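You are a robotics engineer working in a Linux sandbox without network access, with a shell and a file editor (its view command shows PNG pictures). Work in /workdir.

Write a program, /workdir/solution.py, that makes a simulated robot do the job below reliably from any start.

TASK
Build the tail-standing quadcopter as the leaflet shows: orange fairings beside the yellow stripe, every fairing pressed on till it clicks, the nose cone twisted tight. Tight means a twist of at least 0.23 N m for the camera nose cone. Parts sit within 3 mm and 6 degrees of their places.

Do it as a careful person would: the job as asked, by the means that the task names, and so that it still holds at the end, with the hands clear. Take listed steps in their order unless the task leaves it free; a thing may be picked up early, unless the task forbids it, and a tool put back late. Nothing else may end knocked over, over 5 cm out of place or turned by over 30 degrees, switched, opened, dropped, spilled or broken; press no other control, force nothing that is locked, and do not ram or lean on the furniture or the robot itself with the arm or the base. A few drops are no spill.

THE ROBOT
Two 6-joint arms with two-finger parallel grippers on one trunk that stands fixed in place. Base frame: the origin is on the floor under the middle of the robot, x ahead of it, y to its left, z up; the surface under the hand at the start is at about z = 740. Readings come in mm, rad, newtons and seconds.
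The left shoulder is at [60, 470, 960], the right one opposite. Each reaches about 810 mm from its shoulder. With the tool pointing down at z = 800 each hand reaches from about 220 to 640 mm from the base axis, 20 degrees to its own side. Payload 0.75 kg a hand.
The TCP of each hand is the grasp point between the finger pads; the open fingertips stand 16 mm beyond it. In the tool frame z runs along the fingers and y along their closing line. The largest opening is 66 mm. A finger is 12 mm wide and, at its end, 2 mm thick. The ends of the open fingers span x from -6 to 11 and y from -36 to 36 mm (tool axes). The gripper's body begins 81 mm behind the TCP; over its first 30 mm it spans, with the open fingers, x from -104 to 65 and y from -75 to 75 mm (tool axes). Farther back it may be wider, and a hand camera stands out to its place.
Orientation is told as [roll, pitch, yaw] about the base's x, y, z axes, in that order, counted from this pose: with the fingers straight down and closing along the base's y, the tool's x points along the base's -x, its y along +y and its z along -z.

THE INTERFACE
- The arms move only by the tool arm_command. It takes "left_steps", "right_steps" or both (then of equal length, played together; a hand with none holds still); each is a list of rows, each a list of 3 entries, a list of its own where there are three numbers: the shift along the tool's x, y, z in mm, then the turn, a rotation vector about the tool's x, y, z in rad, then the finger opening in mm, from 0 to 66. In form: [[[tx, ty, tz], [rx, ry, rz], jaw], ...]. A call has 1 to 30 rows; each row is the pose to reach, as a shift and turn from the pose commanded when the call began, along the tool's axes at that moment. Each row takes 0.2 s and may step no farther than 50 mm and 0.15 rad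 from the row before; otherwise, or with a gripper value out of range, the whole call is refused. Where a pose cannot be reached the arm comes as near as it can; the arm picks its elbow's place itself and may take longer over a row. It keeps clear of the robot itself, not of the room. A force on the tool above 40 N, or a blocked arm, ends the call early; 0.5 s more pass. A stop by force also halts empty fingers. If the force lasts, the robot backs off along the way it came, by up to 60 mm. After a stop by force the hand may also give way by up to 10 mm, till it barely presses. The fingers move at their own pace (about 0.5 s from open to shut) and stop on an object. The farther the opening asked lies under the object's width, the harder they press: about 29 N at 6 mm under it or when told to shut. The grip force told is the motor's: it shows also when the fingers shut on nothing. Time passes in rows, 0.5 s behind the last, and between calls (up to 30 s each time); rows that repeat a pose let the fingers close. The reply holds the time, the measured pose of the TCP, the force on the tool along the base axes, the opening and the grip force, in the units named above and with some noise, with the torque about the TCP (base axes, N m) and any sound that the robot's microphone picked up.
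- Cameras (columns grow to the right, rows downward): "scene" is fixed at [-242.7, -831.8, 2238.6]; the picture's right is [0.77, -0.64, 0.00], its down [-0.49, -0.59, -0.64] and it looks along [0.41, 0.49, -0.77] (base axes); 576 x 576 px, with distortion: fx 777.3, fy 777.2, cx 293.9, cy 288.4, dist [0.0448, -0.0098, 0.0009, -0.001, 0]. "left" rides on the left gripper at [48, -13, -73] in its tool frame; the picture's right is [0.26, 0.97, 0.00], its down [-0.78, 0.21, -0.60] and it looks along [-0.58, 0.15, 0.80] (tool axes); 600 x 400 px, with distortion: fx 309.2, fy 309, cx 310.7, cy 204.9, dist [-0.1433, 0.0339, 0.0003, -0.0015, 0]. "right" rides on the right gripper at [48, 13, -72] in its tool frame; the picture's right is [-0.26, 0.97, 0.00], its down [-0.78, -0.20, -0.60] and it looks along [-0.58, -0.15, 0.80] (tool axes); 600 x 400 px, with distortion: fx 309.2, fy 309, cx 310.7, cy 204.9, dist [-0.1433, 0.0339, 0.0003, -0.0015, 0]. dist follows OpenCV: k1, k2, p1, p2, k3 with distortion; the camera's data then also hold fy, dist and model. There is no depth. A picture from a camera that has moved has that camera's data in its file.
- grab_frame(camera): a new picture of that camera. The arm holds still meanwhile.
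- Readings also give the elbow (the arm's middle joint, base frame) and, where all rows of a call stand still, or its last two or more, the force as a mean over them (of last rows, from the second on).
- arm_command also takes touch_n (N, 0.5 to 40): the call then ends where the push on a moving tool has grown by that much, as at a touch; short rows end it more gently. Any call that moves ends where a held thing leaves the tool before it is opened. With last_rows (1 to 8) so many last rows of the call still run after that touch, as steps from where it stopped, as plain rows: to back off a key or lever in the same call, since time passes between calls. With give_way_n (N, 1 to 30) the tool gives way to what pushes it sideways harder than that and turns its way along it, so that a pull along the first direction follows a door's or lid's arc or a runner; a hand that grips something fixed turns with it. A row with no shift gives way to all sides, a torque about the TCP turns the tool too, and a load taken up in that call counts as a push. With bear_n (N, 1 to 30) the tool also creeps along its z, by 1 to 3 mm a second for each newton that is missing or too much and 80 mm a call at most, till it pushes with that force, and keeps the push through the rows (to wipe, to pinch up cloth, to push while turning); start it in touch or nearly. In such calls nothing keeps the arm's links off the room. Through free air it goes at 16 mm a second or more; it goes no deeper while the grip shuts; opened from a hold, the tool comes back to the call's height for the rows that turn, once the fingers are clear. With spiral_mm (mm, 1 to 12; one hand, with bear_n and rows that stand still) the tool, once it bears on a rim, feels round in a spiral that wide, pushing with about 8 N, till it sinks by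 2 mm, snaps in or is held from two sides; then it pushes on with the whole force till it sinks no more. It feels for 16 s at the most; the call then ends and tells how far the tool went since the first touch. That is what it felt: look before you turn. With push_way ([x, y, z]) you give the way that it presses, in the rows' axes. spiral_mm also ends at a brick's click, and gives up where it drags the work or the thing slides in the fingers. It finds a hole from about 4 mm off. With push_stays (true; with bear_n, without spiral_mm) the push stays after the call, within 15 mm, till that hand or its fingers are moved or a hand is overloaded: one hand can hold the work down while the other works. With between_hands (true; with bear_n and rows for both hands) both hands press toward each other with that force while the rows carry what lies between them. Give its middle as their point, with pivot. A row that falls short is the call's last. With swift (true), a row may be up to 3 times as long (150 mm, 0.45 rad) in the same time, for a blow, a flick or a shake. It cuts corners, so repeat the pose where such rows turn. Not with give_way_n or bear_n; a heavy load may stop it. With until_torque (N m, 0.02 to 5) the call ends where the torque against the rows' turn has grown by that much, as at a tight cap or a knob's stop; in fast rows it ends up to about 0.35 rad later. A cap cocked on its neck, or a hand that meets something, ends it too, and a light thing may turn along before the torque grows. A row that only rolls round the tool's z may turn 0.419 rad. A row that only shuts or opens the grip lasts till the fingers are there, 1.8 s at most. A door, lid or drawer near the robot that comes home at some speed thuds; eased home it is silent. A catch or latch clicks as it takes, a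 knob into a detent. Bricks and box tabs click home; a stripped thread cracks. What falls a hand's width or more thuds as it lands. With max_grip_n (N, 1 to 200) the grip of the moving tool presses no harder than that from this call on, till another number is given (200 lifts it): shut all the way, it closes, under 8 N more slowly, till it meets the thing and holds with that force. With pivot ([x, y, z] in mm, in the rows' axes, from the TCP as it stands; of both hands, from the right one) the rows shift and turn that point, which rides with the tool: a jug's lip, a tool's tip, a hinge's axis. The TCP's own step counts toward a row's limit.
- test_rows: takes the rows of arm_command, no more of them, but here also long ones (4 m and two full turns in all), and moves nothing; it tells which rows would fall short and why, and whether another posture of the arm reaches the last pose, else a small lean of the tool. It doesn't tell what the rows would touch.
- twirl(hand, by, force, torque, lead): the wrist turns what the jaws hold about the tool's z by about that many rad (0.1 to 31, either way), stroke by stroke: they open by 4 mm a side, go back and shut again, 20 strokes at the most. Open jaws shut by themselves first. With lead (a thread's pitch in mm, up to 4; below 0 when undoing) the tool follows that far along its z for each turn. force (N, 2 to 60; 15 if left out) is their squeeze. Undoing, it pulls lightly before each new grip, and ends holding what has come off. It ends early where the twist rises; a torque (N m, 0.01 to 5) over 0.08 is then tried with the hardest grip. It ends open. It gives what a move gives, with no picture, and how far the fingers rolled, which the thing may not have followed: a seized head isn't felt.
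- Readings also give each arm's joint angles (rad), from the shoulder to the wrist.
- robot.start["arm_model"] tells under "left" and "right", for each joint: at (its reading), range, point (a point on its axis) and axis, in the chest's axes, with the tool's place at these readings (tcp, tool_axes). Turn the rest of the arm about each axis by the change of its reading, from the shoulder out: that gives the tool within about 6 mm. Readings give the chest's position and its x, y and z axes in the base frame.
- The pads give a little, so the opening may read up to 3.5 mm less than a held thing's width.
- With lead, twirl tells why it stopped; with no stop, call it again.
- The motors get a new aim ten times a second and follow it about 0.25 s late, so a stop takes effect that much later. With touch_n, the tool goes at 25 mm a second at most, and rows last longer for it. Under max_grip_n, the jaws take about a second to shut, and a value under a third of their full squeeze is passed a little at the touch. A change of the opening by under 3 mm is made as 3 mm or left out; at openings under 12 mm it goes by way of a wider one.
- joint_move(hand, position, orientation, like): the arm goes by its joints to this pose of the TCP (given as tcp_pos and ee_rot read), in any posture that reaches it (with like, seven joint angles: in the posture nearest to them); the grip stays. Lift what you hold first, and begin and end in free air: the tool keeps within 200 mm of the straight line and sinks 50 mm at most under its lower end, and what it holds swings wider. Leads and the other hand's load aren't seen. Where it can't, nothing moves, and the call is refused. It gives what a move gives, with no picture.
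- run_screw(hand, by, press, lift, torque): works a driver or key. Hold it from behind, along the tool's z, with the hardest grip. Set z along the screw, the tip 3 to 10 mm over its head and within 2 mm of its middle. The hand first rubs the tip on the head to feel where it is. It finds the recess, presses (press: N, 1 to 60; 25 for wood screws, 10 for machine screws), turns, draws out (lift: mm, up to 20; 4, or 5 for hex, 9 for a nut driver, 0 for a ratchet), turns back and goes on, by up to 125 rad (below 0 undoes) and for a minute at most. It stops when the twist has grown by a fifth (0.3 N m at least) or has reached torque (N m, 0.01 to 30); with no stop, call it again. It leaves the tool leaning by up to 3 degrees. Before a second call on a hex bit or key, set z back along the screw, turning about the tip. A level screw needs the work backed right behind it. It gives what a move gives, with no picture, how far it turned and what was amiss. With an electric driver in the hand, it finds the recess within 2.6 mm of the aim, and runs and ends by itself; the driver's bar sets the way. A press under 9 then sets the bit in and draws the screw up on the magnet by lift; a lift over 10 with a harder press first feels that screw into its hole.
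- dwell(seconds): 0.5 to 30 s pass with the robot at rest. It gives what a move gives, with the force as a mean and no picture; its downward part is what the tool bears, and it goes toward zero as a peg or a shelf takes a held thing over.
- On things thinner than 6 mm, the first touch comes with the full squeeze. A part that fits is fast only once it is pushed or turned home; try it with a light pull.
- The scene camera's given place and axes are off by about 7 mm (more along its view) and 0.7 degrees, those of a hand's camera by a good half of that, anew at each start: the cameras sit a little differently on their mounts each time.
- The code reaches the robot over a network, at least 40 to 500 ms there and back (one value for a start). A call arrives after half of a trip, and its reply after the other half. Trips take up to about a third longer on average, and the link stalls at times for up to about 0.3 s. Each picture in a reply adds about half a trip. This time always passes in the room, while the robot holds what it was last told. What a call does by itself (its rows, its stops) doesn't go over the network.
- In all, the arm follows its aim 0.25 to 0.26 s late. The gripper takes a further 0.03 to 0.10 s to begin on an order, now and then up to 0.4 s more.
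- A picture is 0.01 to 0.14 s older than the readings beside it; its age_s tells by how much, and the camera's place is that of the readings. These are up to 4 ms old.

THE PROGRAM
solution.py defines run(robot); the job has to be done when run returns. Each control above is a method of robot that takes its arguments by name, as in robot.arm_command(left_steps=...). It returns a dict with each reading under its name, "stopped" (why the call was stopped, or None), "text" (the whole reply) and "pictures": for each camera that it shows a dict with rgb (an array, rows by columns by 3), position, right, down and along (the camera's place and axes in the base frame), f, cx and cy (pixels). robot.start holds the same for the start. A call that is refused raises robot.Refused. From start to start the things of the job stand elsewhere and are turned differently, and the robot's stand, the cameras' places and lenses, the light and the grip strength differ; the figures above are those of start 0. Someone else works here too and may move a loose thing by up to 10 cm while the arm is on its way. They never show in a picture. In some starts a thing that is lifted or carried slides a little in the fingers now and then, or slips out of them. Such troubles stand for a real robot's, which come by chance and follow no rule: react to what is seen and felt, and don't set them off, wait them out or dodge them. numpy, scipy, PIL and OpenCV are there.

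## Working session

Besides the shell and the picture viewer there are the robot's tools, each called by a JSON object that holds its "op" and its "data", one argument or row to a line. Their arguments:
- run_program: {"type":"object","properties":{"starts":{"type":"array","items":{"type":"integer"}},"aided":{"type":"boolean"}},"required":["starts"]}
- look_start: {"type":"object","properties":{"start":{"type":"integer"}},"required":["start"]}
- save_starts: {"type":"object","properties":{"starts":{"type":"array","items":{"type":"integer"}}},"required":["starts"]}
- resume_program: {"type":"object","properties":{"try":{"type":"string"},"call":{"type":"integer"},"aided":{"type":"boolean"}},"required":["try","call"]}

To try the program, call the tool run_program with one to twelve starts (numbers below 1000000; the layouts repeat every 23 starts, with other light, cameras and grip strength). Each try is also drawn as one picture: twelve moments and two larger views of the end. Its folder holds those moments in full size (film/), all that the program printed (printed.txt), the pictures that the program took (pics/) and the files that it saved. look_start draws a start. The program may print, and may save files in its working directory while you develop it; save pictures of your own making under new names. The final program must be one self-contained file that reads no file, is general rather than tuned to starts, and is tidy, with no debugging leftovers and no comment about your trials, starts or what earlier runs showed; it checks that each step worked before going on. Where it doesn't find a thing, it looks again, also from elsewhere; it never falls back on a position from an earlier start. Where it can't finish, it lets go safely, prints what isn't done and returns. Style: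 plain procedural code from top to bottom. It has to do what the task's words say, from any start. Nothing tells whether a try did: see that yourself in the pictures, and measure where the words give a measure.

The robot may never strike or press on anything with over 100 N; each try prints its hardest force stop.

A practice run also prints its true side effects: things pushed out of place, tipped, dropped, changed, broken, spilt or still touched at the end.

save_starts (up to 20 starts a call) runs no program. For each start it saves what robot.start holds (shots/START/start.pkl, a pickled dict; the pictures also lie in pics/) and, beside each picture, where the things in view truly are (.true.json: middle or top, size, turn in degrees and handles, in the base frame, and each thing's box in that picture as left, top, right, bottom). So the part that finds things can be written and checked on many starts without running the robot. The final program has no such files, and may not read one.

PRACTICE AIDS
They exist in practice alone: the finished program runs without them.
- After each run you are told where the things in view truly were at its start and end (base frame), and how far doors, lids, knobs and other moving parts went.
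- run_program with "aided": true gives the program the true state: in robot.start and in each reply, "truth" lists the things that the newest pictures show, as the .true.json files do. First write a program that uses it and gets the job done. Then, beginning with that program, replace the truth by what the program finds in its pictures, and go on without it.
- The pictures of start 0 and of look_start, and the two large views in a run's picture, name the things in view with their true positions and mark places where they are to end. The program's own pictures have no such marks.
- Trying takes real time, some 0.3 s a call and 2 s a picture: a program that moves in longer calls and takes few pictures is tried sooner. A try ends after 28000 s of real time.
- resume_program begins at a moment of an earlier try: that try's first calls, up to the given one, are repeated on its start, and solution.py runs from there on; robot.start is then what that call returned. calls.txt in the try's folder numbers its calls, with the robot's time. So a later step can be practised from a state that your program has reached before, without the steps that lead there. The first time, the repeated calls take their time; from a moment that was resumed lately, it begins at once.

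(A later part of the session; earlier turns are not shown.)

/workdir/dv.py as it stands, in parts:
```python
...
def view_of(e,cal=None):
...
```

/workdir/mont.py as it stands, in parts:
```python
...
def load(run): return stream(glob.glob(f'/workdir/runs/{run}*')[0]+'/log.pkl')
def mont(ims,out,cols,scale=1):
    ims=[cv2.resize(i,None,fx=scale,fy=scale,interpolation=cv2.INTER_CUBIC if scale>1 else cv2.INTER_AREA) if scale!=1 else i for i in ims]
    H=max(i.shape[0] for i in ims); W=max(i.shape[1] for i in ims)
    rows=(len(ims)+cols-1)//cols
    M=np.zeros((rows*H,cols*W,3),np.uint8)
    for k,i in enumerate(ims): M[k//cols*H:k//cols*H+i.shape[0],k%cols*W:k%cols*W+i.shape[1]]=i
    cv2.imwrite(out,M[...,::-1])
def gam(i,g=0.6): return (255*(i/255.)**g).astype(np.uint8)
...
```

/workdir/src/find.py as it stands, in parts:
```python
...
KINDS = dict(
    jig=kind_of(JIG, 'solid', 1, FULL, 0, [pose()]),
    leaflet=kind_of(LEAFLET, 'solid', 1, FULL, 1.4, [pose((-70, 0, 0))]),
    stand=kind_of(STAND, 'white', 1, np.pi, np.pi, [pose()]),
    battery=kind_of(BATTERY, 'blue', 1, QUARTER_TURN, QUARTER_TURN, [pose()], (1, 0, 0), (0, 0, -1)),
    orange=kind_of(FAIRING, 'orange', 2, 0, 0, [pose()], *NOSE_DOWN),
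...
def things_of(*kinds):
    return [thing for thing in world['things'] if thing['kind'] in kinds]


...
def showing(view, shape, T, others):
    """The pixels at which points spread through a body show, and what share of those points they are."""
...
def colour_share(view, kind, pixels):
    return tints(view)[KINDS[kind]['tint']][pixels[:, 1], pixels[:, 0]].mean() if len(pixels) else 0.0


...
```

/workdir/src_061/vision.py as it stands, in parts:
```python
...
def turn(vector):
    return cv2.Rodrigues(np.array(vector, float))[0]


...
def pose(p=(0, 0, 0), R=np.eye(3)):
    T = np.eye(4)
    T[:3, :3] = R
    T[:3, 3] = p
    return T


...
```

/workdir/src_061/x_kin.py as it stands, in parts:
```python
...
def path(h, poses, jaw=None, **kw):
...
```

```bash
cd /workdir; grep -E " gone |not sighted" runs/060_*/notes.txt | cut -c1-120; python3 - <<'E'
from dv import *
e=[e for e in load('061_start265') if e['n']==678][0]
v=view_of(e)
T0=v['T'].copy(); best=[]
things=things_of('battery','stand','cone')
for a in np.arange(-0.5,0.51,0.04):
  for b in np.arange(-0.5,0.51,0.04):
    v['T']=T0@pose(R=turn(np.array([a,b,0])))
    s=0
    for t in things:
        px,sh=showing(v,KINDS[t['kind']]['shape'],t['T'],[])
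        s+=colour_share(v,t['kind'],px)*min(sh*3,1)
    best.append((s,a,b))
print(sorted(best)[-3:])
E
ls runs/061_start265/pics | sed -n 1,12p; grep -n -E "^ *67[5-9]" runs/061_start265/calls.txt | cut -c1-200
```

```text
runs/060_start263/notes.txt:48 gone battery [711.1 -117.7 738.4] 0.35
runs/060_start263/notes.txt:57 gone white [511.3 -257.4 740.1] 0.34
runs/060_start263/notes.txt:236 gone wing [501.9 392.6 740.4] 2.03
runs/060_start263/notes.txt:236 not sighted wing
runs/060_start265/notes.txt:228 gone wing [295.6 -58.8 739.9] 1.01
runs/060_start265/notes.txt:228 not sighted wing
runs/060_start265/notes.txt:592 gone battery [350.7 83.3 739.8] 0.98
runs/060_start266/notes.txt:180 gone wing [378.8 -5.7 740.6] 0.26
runs/060_start270/notes.txt:46 gone wing [461.1 14.4 740.0] 0.62
[(np.float32(1.594755), np.float64(0.2999999999999996), np.float64(-0.14000000000000018)), (np.float32(1.6076779), np.float64(0.25999999999999956), np.float64(-0.1000000000000002)), (np.float32(1.6449206), np.float64(0.33999999999999964), np.float64(-0.14000000000000018))]
687_right.json
687_right.png
692_right.json
692_right.png
694_right.json
694_right.png
699_right.json
699_right.png
705_right.json
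705_right.png
707_right.json
707_right.png
675:675 1298.9 s arm_command
676:676 1300.0 s dwell
677:677 1303.6 s arm_command
678:678 1303.7 s grab_frame
679:679 1306.8 s arm_command
```

```bash
cd /workdir; python3 fin.py; cp solution.py final_062.py; rm -rf src_062; cp -r src src_062; grep -n "note(\|stage(\|pickle\|open(" solution.py
```

```text
unused top set()
lines 2604 longest 139 over 140: 0
```

{"op": "run_program", "data": {
  "starts": [272,273,274,275,276,277,278,279,280,281]
}}

```text
start 272: the program ran to its end; ended at 2002 s after 920 calls; force stops 0; side effects: none; picture: runs/062_start272/film.png
truly, at the start (base frame, mm): wing middle [540.0, 142.0, 772.0], turned -24.0 degrees; wing motor middle [472.0, -132.0, 771.0], turned -7.0 degrees; wing middle [432.0, 229.0, 772.0], turned 12.0 degrees; wing motor middle [465.0, -186.0, 771.0], turned -7.0 degrees; wing middle [567.0, 230.0, 772.0], turned 8.0 degrees; wing motor middle [458.0, -239.0, 771.0], turned -7.0 degrees; wing middle [667.0, 369.0, 772.0], turned -7.0 degrees; wing motor middle [451.0, -293.0, 771.0], turned -7.0 degrees; blue battery middle [690.0, -186.0, 777.0], turned -17.0 degrees; white fairing middle [581.0, -235.0, 761.0], turned 30.0 degrees; white fairing middle [707.0, -354.0, 761.0], turned -6.0 degrees; orange fairing middle [577.0, -131.0, 761.0], turned 2.0 degrees; orange fairing middle [565.0, -333.0, 761.0], turned 27.0 degrees; camera nose cone middle [736.0, -257.0, 778.0], turned -90.0 degrees; motor stand middle [461.0, -213.0, 759.0], turned -97.0 degrees; striped fuselage middle [525.0, 0.0, 812.0], turned -90.0 degrees
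truly, at the end (base frame, mm): wing middle [569.0, 44.0, 838.0], turned 44.0 degrees; wing motor middle [589.0, 63.0, 811.0], turned -59.0 degrees; wing middle [481.0, 45.0, 838.0], turned 134.0 degrees; wing middle [569.0, -44.0, 838.0], turned -45.0 degrees; wing middle [480.0, -44.0, 838.0], turned -135.0 degrees; white fairing middle [589.0, 63.0, 839.0], turned 141.0 degrees; white fairing middle [588.0, -64.0, 839.0], turned 120.0 degrees; orange fairing middle [462.0, 64.0, 839.0], turned -81.0 degrees; orange fairing middle [461.0, -63.0, 839.0], turned -12.0 degrees; camera nose cone middle [525.0, 0.0, 909.0], turned -90.0 degrees
The quadcopter is built.

start 273: the program ran to its end; ended at 1425 s after 707 calls; force stops 0; side effects: none; picture: runs/062_start273/film.png
truly, at the start (base frame, mm): wing middle [506.0, 167.0, 772.0], turned 8.0 degrees; wing motor middle [415.0, -210.0, 771.0], turned 25.0 degrees; wing middle [619.0, 226.0, 772.0], turned -20.0 degrees; wing motor middle [438.0, -259.0, 771.0], turned 25.0 degrees; wing middle [475.0, 289.0, 772.0], turned -19.0 degrees; wing motor middle [461.0, -308.0, 771.0], turned 25.0 degrees; wing middle [496.0, 381.0, 772.0], turned 21.0 degrees; wing motor middle [484.0, -357.0, 771.0], turned 25.0 degrees; blue battery middle [674.0, -79.0, 777.0], turned -40.0 degrees; white fairing middle [659.0, -170.0, 761.0], turned -1.0 degrees; white fairing middle [629.0, -400.0, 761.0], turned -4.0 degrees; orange fairing middle [471.0, -129.0, 761.0], turned 0.0 degrees; orange fairing middle [591.0, -194.0, 761.0], turned -11.0 degrees; camera nose cone middle [682.0, -240.0, 778.0], turned -76.0 degrees; motor stand middle [449.0, -284.0, 759.0], turned -65.0 degrees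; striped fuselage middle [525.0, 0.0, 812.0], turned -90.0 degrees
truly, at the end (base frame, mm): wing middle [569.0, -44.0, 838.0], turned -44.0 degrees; wing middle [480.0, -44.0, 838.0], turned -135.0 degrees; wing middle [570.0, 44.0, 838.0], turned 44.0 degrees; wing middle [481.0, 45.0, 838.0], turned 134.0 degrees; wing motor middle [589.0, 63.0, 811.0], turned 53.0 degrees; white fairing middle [589.0, 63.0, 839.0], turned 127.0 degrees; white fairing middle [589.0, -63.0, 839.0], turned 164.0 degrees; orange fairing middle [461.0, -63.0, 839.0], turned -86.0 degrees; orange fairing middle [462.0, 65.0, 839.0], turned -94.0 degrees; camera nose cone middle [525.0, 0.0, 909.0], turned -90.0 degrees
The quadcopter is built.

start 274: the program ran to its end; ended at 1588 s after 738 calls; force stops 0; side effects: none; picture: runs/062_start274/film.png
truly, at the start (base frame, mm): wing middle [426.0, 155.0, 772.0], turned -8.0 degrees; wing motor middle [461.0, -124.0, 771.0], turned -32.0 degrees; wing middle [586.0, 194.0, 772.0], turned 8.0 degrees; wing motor middle [433.0, -169.0, 771.0], turned -32.0 degrees; wing middle [455.0, 233.0, 772.0], turned 17.0 degrees; wing motor middle [404.0, -215.0, 771.0], turned -32.0 degrees; wing middle [438.0, 386.0, 772.0], turned 36.0 degrees; wing motor middle [376.0, -261.0, 771.0], turned -32.0 degrees; blue battery middle [692.0, -82.0, 777.0], turned -24.0 degrees; white fairing middle [538.0, -230.0, 761.0], turned -11.0 degrees; white fairing middle [553.0, -390.0, 761.0], turned 6.0 degrees; orange fairing middle [565.0, -163.0, 761.0], turned 23.0 degrees; orange fairing middle [477.0, -346.0, 761.0], turned 4.0 degrees; camera nose cone middle [661.0, -254.0, 778.0], turned -75.0 degrees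; motor stand middle [419.0, -192.0, 759.0], turned -122.0 degrees; striped fuselage middle [525.0, 0.0, 812.0], turned -90.0 degrees
truly, at the end (base frame, mm): wing middle [481.0, -44.0, 838.0], turned -135.0 degrees; wing middle [569.0, -44.0, 838.0], turned -45.0 degrees; wing motor middle [589.0, 63.0, 811.0], turned -53.0 degrees; wing middle [481.0, 44.0, 838.0], turned 136.0 degrees; wing middle [570.0, 44.0, 838.0], turned 45.0 degrees; wing motor middle [461.0, -63.0, 811.0], turned -91.0 degrees; white fairing middle [588.0, -64.0, 839.0], turned -27.0 degrees; white fairing middle [589.0, 63.0, 839.0], turned 20.0 degrees; orange fairing middle [461.0, 63.0, 839.0], turned 125.0 degrees; orange fairing middle [461.0, -63.0, 839.0], turned -33.0 degrees; camera nose cone middle [525.0, 0.0, 909.0], turned -89.0 degrees
The quadcopter is built.

start 275: the program ran to its end; ended at 1404 s after 627 calls; force stops 0; side effects: none; picture: runs/062_start275/film.png
truly, at the start (base frame, mm): wing middle [516.0, 128.0, 772.0], turned 10.0 degrees; wing motor middle [480.0, -168.0, 771.0], turned -24.0 degrees; wing middle [462.0, 221.0, 772.0], turned -4.0 degrees; wing motor middle [459.0, -217.0, 771.0], turned -24.0 degrees; wing middle [462.0, 293.0, 772.0], turned -11.0 degrees; wing motor middle [437.0, -267.0, 771.0], turned -24.0 degrees; wing middle [511.0, 413.0, 772.0], turned 7.0 degrees; wing motor middle [416.0, -316.0, 771.0], turned -24.0 degrees; blue battery middle [709.0, -87.0, 777.0], turned -46.0 degrees; white fairing middle [630.0, -125.0, 761.0], turned 9.0 degrees; white fairing middle [652.0, -379.0, 761.0], turned 24.0 degrees; orange fairing middle [603.0, -207.0, 761.0], turned 9.0 degrees; orange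 fairing middle [631.0, -306.0, 761.0], turned -28.0 degrees; camera nose cone middle [747.0, -232.0, 778.0], turned -112.0 degrees; striped fuselage middle [525.0, 0.0, 812.0], turned -90.0 degrees; motor stand middle [448.0, -242.0, 759.0], turned -114.0 degrees
truly, at the end (base frame, mm): wing middle [481.0, 45.0, 838.0], turned 135.0 degrees; wing middle [569.0, -44.0, 838.0], turned -45.0 degrees; wing middle [570.0, 44.0, 838.0], turned 44.0 degrees; wing motor middle [461.0, 64.0, 811.0], turned -97.0 degrees; wing middle [480.0, -44.0, 838.0], turned -135.0 degrees; wing motor middle [461.0, -63.0, 811.0], turned 27.0 degrees; white fairing middle [588.0, -64.0, 839.0], turned 45.0 degrees; white fairing middle [590.0, 63.0, 839.0], turned -164.0 degrees; orange fairing middle [461.0, -63.0, 839.0], turned 84.0 degrees; orange fairing middle [461.0, 64.0, 839.0], turned -118.0 degrees; camera nose cone middle [525.0, 0.0, 909.0], turned -91.0 degrees
The quadcopter is built.

start 276: the program ran to its end; ended at 1255 s after 613 calls; force stops 0; side effects: none; picture: runs/062_start276/film.png
truly, at the start (base frame, mm): wing middle [564.0, 131.0, 772.0], turned 19.0 degrees; wing motor middle [451.0, -175.0, 771.0], turned -38.0 degrees; wing middle [473.0, 229.0, 772.0], turned -7.0 degrees; wing motor middle [418.0, -218.0, 771.0], turned -38.0 degrees; wing middle [404.0, 320.0, 772.0], turned -17.0 degrees; wing motor middle [385.0, -260.0, 771.0], turned -38.0 degrees; wing middle [532.0, 406.0, 772.0], turned -8.0 degrees; wing motor middle [352.0, -303.0, 771.0], turned -38.0 degrees; blue battery middle [682.0, -196.0, 777.0], turned -67.0 degrees; white fairing middle [612.0, -233.0, 761.0], turned 1.0 degrees; white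 fairing middle [625.0, -387.0, 761.0], turned -30.0 degrees; orange fairing middle [551.0, -174.0, 761.0], turned 14.0 degrees; orange fairing middle [546.0, -271.0, 761.0], turned 6.0 degrees; camera nose cone middle [686.0, -299.0, 778.0], turned -77.0 degrees; motor stand middle [402.0, -239.0, 759.0], turned -128.0 degrees; striped fuselage middle [525.0, 0.0, 812.0], turned -90.0 degrees
truly, at the end (base frame, mm): wing middle [480.0, -44.0, 838.0], turned -135.0 degrees; wing motor middle [589.0, 63.0, 811.0], turned -76.0 degrees; wing middle [569.0, -45.0, 838.0], turned -45.0 degrees; wing middle [569.0, 44.0, 838.0], turned 45.0 degrees; wing middle [481.0, 44.0, 838.0], turned 135.0 degrees; white fairing middle [589.0, 63.0, 839.0], turned 45.0 degrees; white fairing middle [588.0, -64.0, 839.0], turned -15.0 degrees; orange fairing middle [461.0, -64.0, 839.0], turned 103.0 degrees; orange fairing middle [462.0, 63.0, 839.0], turned -97.0 degrees; camera nose cone middle [525.0, 0.0, 909.0], turned -90.0 degrees
A part (motor) is out of the right hand before its time; looking for it.
The quadcopter is built.

start 277: the program ran to its end; ended at 1234 s after 615 calls; force stops 0; side effects: none; picture: runs/062_start277/film.png
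truly, at the start (base frame, mm): wing middle [577.0, 123.0, 772.0], turned -33.0 degrees; wing motor middle [320.0, -119.0, 771.0], turned 38.0 degrees; wing middle [485.0, 238.0, 772.0], turned 11.0 degrees; wing motor middle [353.0, -161.0, 771.0], turned 38.0 degrees; wing middle [579.0, 304.0, 772.0], turned -6.0 degrees; wing motor middle [386.0, -204.0, 771.0], turned 38.0 degrees; wing middle [567.0, 390.0, 772.0], turned 41.0 degrees; wing motor middle [419.0, -246.0, 771.0], turned 38.0 degrees; blue battery middle [641.0, -166.0, 777.0], turned -46.0 degrees; white fairing middle [512.0, -232.0, 761.0], turned 28.0 degrees; white fairing middle [647.0, -254.0, 761.0], turned 18.0 degrees; orange fairing middle [511.0, -145.0, 761.0], turned -5.0 degrees; orange fairing middle [514.0, -320.0, 761.0], turned -28.0 degrees; camera nose cone middle [744.0, -196.0, 778.0], turned -64.0 degrees; motor stand middle [370.0, -182.0, 759.0], turned -52.0 degrees; striped fuselage middle [525.0, 0.0, 812.0], turned -90.0 degrees
truly, at the end (base frame, mm): wing middle [570.0, -44.0, 838.0], turned -44.0 degrees; wing motor middle [589.0, 63.0, 811.0], turned 78.0 degrees; wing middle [570.0, 44.0, 838.0], turned 44.0 degrees; wing middle [481.0, -44.0, 838.0], turned -135.0 degrees; wing middle [481.0, 45.0, 838.0], turned 134.0 degrees; white fairing middle [589.0, 63.0, 839.0], turned 20.0 degrees; white fairing middle [590.0, -63.0, 839.0], turned 28.0 degrees; orange fairing middle [461.0, -63.0, 839.0], turned -77.0 degrees; orange fairing middle [462.0, 64.0, 839.0], turned 71.0 degrees; camera nose cone middle [525.0, 0.0, 909.0], turned -90.0 degrees
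The quadcopter is built.

start 278: the program ran to its end; ended at 1352 s after 678 calls; force stops 0; side effects: none; picture: runs/062_start278/film.png
truly, at the start (base frame, mm): wing middle [558.0, 116.0, 772.0], turned 1.0 degrees; wing motor middle [366.0, -72.0, 771.0], turned 15.0 degrees; wing middle [553.0, 206.0, 772.0], turned 18.0 degrees; wing motor middle [380.0, -124.0, 771.0], turned 15.0 degrees; wing middle [455.0, 301.0, 772.0], turned -3.0 degrees; wing motor middle [394.0, -176.0, 771.0], turned 15.0 degrees; wing middle [653.0, 295.0, 772.0], turned 30.0 degrees; wing motor middle [408.0, -228.0, 771.0], turned 15.0 degrees; blue battery middle [652.0, -194.0, 777.0], turned -31.0 degrees; white fairing middle [512.0, -179.0, 761.0], turned -35.0 degrees; white fairing middle [487.0, -312.0, 761.0], turned 13.0 degrees; orange fairing middle [610.0, -89.0, 761.0], turned -12.0 degrees; orange fairing middle [507.0, -242.0, 761.0], turned 9.0 degrees; camera nose cone middle [698.0, -263.0, 778.0], turned -80.0 degrees; motor stand middle [387.0, -150.0, 759.0], turned -75.0 degrees; striped fuselage middle [525.0, 0.0, 812.0], turned -90.0 degrees
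truly, at the end (base frame, mm): wing middle [481.0, -45.0, 838.0], turned -134.0 degrees; wing motor middle [589.0, 63.0, 811.0], turned -68.0 degrees; wing middle [570.0, 44.0, 838.0], turned 45.0 degrees; wing middle [481.0, 45.0, 838.0], turned 135.0 degrees; wing middle [570.0, -44.0, 838.0], turned -44.0 degrees; white fairing middle [589.0, 63.0, 839.0], turned 141.0 degrees; white fairing middle [590.0, -63.0, 839.0], turned -10.0 degrees; orange fairing middle [462.0, -64.0, 839.0], turned -141.0 degrees; orange fairing middle [462.0, 64.0, 839.0], turned -117.0 degrees; camera nose cone middle [525.0, 0.0, 909.0], turned -90.0 degrees
The quadcopter is built.

start 279: the program ran to its end; ended at 1219 s after 578 calls; force stops 0; side effects: none; picture: runs/062_start279/film.png
truly, at the start (base frame, mm): wing middle [493.0, 62.0, 772.0], turned 19.0 degrees; wing motor middle [502.0, -246.0, 771.0], turned -3.0 degrees; wing middle [552.0, 133.0, 772.0], turned 7.0 degrees; wing motor middle [499.0, -300.0, 771.0], turned -3.0 degrees; wing middle [543.0, 201.0, 772.0], turned 6.0 degrees; wing motor middle [496.0, -354.0, 771.0], turned -3.0 degrees; wing middle [536.0, 310.0, 772.0], turned 7.0 degrees; wing motor middle [494.0, -408.0, 771.0], turned -3.0 degrees; blue battery middle [670.0, -306.0, 777.0], turned -26.0 degrees; white fairing middle [642.0, -232.0, 761.0], turned 27.0 degrees; white fairing middle [604.0, -479.0, 761.0], turned -29.0 degrees; orange fairing middle [594.0, -291.0, 761.0], turned 6.0 degrees; orange fairing middle [637.0, -405.0, 761.0], turned -1.0 degrees; camera nose cone middle [742.0, -315.0, 778.0], turned -84.0 degrees; striped fuselage middle [525.0, -100.0, 812.0], turned -90.0 degrees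; motor stand middle [498.0, -327.0, 759.0], turned -93.0 degrees
truly, at the end (base frame, mm): wing middle [569.0, -56.0, 838.0], turned 45.0 degrees; wing motor middle [589.0, -37.0, 811.0], turned -36.0 degrees; wing middle [569.0, -144.0, 838.0], turned -45.0 degrees; wing middle [480.0, -144.0, 838.0], turned -135.0 degrees; wing middle [480.0, -56.0, 838.0], turned 136.0 degrees; white fairing middle [588.0, -164.0, 839.0], turned 93.0 degrees; white fairing middle [589.0, -37.0, 839.0], turned -172.0 degrees; orange fairing middle [461.0, -37.0, 839.0], turned 30.0 degrees; orange fairing middle [461.0, -163.0, 839.0], turned 90.0 degrees; camera nose cone middle [525.0, -100.0, 909.0], turned -90.0 degrees
The quadcopter is built.

start 280: the program ran to its end; ended at 1364 s after 630 calls; force stops 0; side effects: none; picture: runs/062_start280/film.png
truly, at the start (base frame, mm): wing middle [468.0, 154.0, 772.0], turned -32.0 degrees; wing motor middle [382.0, -145.0, 771.0], turned 11.0 degrees; wing middle [546.0, 243.0, 772.0], turned 7.0 degrees; wing motor middle [393.0, -198.0, 771.0], turned 11.0 degrees; wing middle [514.0, 309.0, 772.0], turned -4.0 degrees; wing motor middle [403.0, -251.0, 771.0], turned 11.0 degrees; wing middle [519.0, 402.0, 772.0], turned 7.0 degrees; wing motor middle [414.0, -304.0, 771.0], turned 11.0 degrees; blue battery middle [633.0, -116.0, 777.0], turned -31.0 degrees; white fairing middle [624.0, -238.0, 761.0], turned -10.0 degrees; white fairing middle [692.0, -352.0, 761.0], turned 18.0 degrees; orange fairing middle [541.0, -186.0, 761.0], turned -6.0 degrees; orange fairing middle [568.0, -260.0, 761.0], turned 4.0 degrees; camera nose cone middle [722.0, -230.0, 778.0], turned -85.0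 degrees; striped fuselage middle [525.0, 0.0, 812.0], turned -90.0 degrees
truly, at the end (base frame, mm): wing middle [570.0, 44.0, 838.0], turned 44.0 degrees; wing middle [570.0, -44.0, 838.0], turned -44.0 degrees; wing middle [481.0, 44.0, 838.0], turned 135.0 degrees; wing motor middle [461.0, 64.0, 811.0], turned 58.0 degrees; wing middle [480.0, -44.0, 838.0], turned -136.0 degrees; white fairing middle [589.0, 63.0, 839.0], turned 10.0 degrees; white fairing middle [589.0, -63.0, 839.0], turned 45.0 degrees; orange fairing middle [461.0, -63.0, 839.0], turned -60.0 degrees; orange fairing middle [462.0, 64.0, 839.0], turned -104.0 degrees; camera nose cone middle [525.0, 0.0, 909.0], turned -91.0 degrees
A part (motor) is out of the right hand before its time; looking for it.
The quadcopter is built.

start 281: the program ran to its end; ended at 1157 s after 604 calls; force stops 0; side effects: none; picture: runs/062_start281/film.png
truly, at the start (base frame, mm): wing middle [620.0, 151.0, 772.0], turned -18.0 degrees; wing motor middle [348.0, -184.0, 771.0], turned 29.0 degrees; wing middle [609.0, 235.0, 772.0], turned 4.0 degrees; wing motor middle [374.0, -232.0, 771.0], turned 29.0 degrees; wing middle [501.0, 263.0, 772.0], turned 11.0 degrees; wing motor middle [401.0, -279.0, 771.0], turned 29.0 degrees; wing middle [538.0, 354.0, 772.0], turned 2.0 degrees; wing motor middle [427.0, -326.0, 771.0], turned 29.0 degrees; blue battery middle [682.0, -186.0, 777.0], turned -64.0 degrees; white fairing middle [522.0, -156.0, 761.0], turned -19.0 degrees; white fairing middle [634.0, -365.0, 761.0], turned 27.0 degrees; orange fairing middle [618.0, -174.0, 761.0], turned -27.0 degrees; orange fairing middle [584.0, -258.0, 761.0], turned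 24.0 degrees; camera nose cone middle [692.0, -262.0, 778.0], turned -86.0 degrees; striped fuselage middle [525.0, 0.0, 812.0], turned -90.0 degrees; scrap tray middle [545.0, -980.0, 752.0], turned -90.0 degrees
truly, at the end (base frame, mm): wing middle [480.0, -44.0, 838.0], turned -135.0 degrees; wing motor middle [589.0, 63.0, 811.0], turned 22.0 degrees; wing middle [481.0, 44.0, 838.0], turned 135.0 degrees; wing middle [568.0, -45.0, 838.0], turned -46.0 degrees; wing middle [570.0, 44.0, 838.0], turned 44.0 degrees; white fairing middle [589.0, 63.0, 839.0], turned 95.0 degrees; white fairing middle [588.0, -64.0, 839.0], turned 57.0 degrees; orange fairing middle [461.0, -63.0, 839.0], turned 56.0 degrees; orange fairing middle [462.0, 64.0, 839.0], turned -77.0 degrees; camera nose cone middle [525.0, 0.0, 909.0], turned -90.0 degrees
The quadcopter is built.
```

```bash
cd /workdir; cat > bt.py <<'E'
import sys,glob,json,cv2,numpy as np,os,re
from mont import mont,gam
ims=[]
for d in sorted(sum([glob.glob('runs/%s_*'%r) for r in sys.argv[1:]],[])):
    st=int(d.split('start')[1]); y=-100 if st%23 in (3,17) else 0
    best=None
    for f in sorted(glob.glob(d+'/pics/*.png'),key=lambda f:int(re.findall(r'(\d+)_',os.path.basename(f))[0]))[::-1]:
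        if 'scene' in f: continue
        j=json.load(open(f[:-4]+'.json')); P=np.array([525,y,885.])-j['position']
        X=np.array([P@j['right'],P@j['down'],P@j['along']])
        if not 40<X[2]<260: continue
        u,v=j['cx']+309*X[0]/X[2],j['cy']+309*X[1]/X[2]
        if not (0<u<600 and 0<v<400): continue
        im=cv2.imread(f)[...,::-1]; r=int(309*45/X[2]); c=im[max(int(v-r),0):int(v+r),max(int(u-r),0):int(u+r)].astype(float)
        g=cv2.GaussianBlur(c,(0,0),1.5); blue=(g[...,2]+4>2.2*(g[...,0]+4))&(g[...,2]>30)
        if blue.mean()>0.01: best=f,c; break
    if best is None: print(d,'none'); continue
    im=cv2.resize(np.ascontiguousarray(gam(best[1].astype(np.uint8),0.6)[::-1,::-1]),(300,300)); cv2.putText(im,'%d %s'%(st,os.path.basename(best[0])[:-4]),(5,20),0,0.6,(255,255,0),2); ims.append(im)
mont(ims,'v/a.png',5)
E
python3 bt.py 062 059
```

```text
(no output)
```

View /workdir/v/a.png

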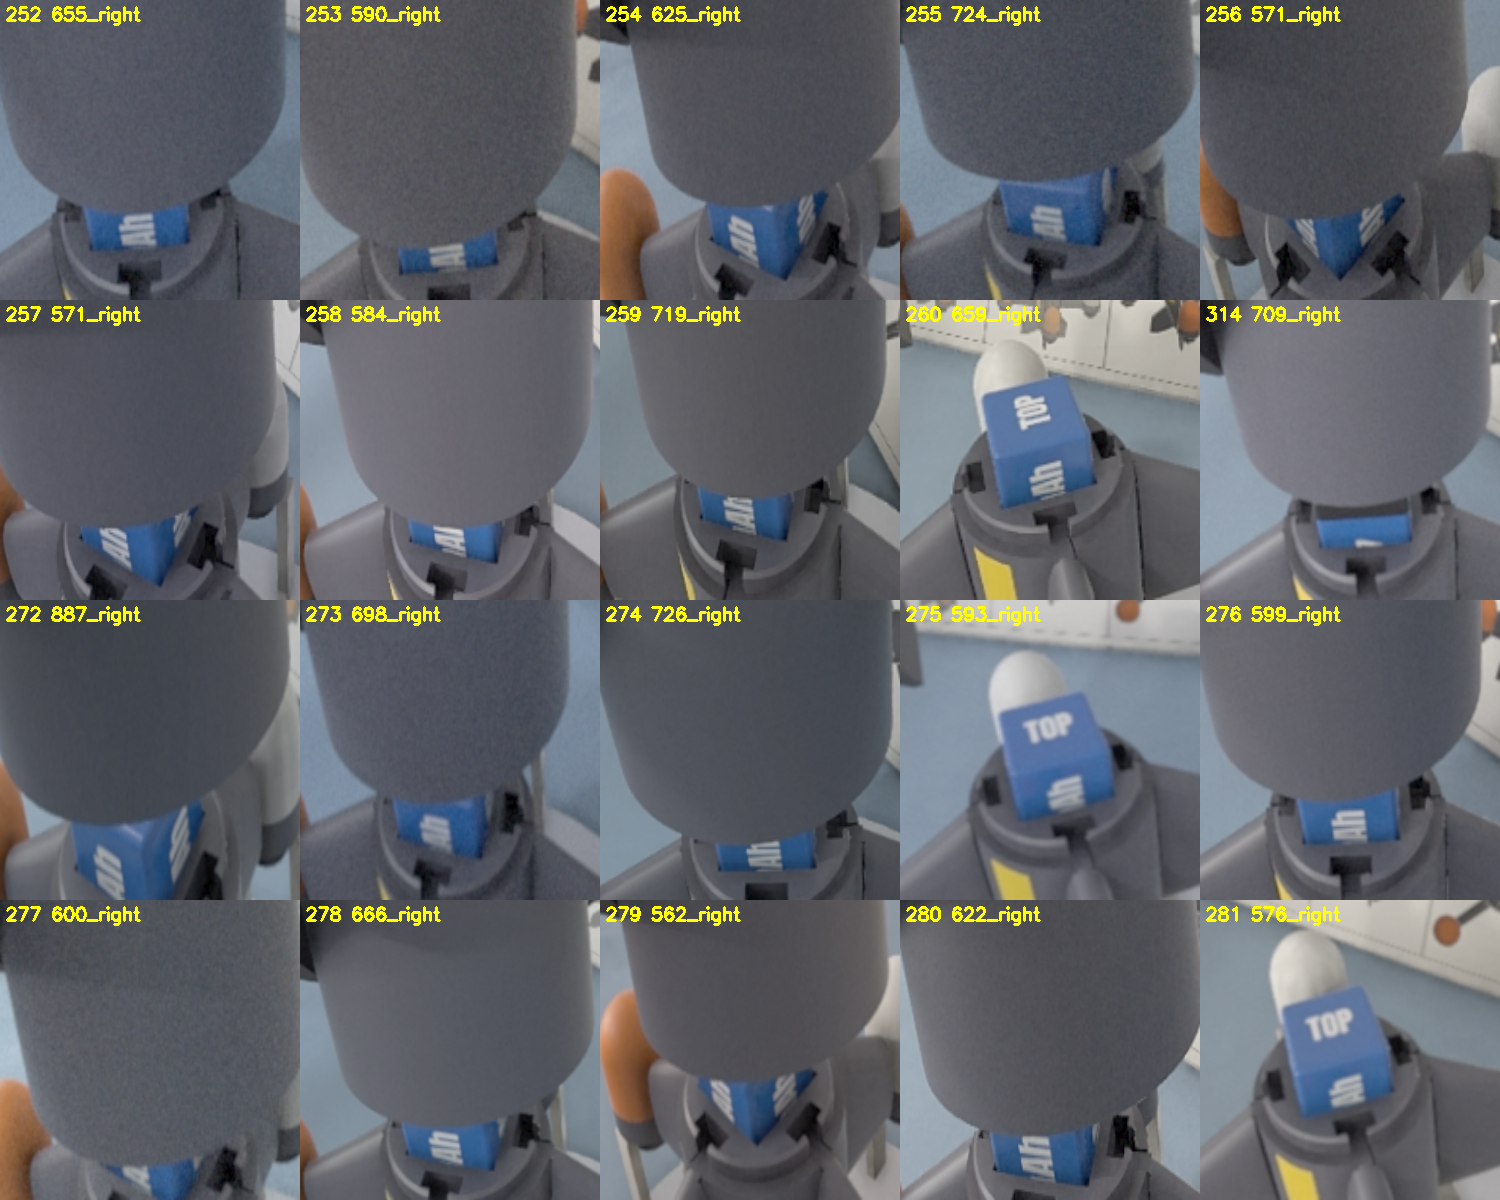

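```bash
cd /workdir; cat pm.py; ls runs/059_start314/pics | grep png | sed 's/.png//' | sort -n | tr '\n' ' ' | sed 's/_right/r/g; s/_left/l/g; s/_scene/s/g'
```

```text
import sys,cv2,glob,numpy as np
from mont import mont,gam
run=glob.glob('runs/'+sys.argv[1]+'*')[0]; ims=[]
for n in sys.argv[4:]:
    f=glob.glob(f'{run}/pics/{int(n):03d}_*.png')[0]; i=gam(cv2.imread(f)[...,::-1],0.7)
    if 'scene' not in f: i=i[::-1,::-1]
    i=i.copy(); cv2.putText(i,f.split('/')[-1],(5,15),0,0.5,(255,255,0),1); ims.append(i)
mont(ims,'v/a.png',int(sys.argv[2]),float(sys.argv[3]))
000l 000r 000s 006s 009r 012r 015r 018r 020r 023r 026r 029r 031r 034r 036r 042l 045l 048l 051l 053l 056l 058l 061l 063l 066l 068l 072r 074r 083r 090r 094l 098r 100r 106r 109r 116r 119r 121r 128r 131r 139r 141r 144r 150r 153r 165r 172r 177l 179l 181l 189l 191l 207l 212l 217r 220l 222l 228l 230l 237l 239l 242l 249l 251l 259l 268l 271l 273l 279l 281l 283l 291l 294r 296r 303r 306r 313r 317l 319l 324l 327l 335l 339r 341r 346r 349r 357r 366r 371l 373l 378l 380l 389l 399l 404l 409r 411r 416r 418r 424r 429r 432r 434r 439r 441r 448r 453r 455r 457r 463r 465r 471r 476r 478r 480r 487r 490r 497r 501l 503l 511l 513l 522l 532l 536r 538r 544r 547r 555r 566r 570l 572l 577l 579l 592l 601l 605r 607r 614r 616r 621r 632r 634r 636r 642r 644r 654r 667r 674r 685r 694r 696r 699r 701r 707r 709r 715r 725r 727r 729r 753r 757l 759l 776l 778l 
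```

View /workdir/runs/059_start314/film.png

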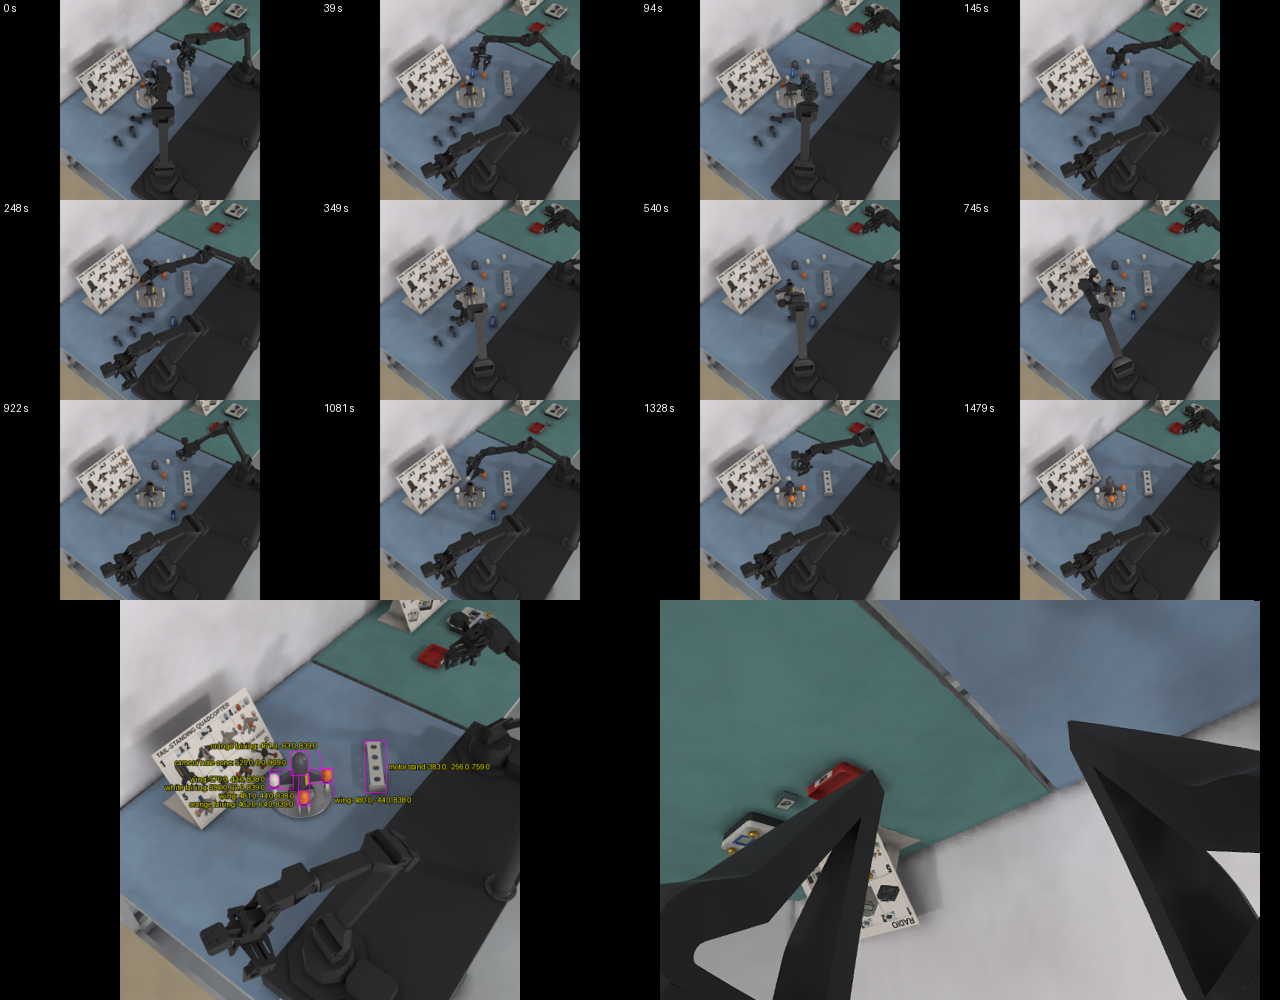

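```bash
cd /workdir; python3 pm.py 059_start314 5 0.6 72 74 83 90 94 98 100 106 109 116 119 121 128 131 139 634 636 642 644 694
```

```text
(no output)
```

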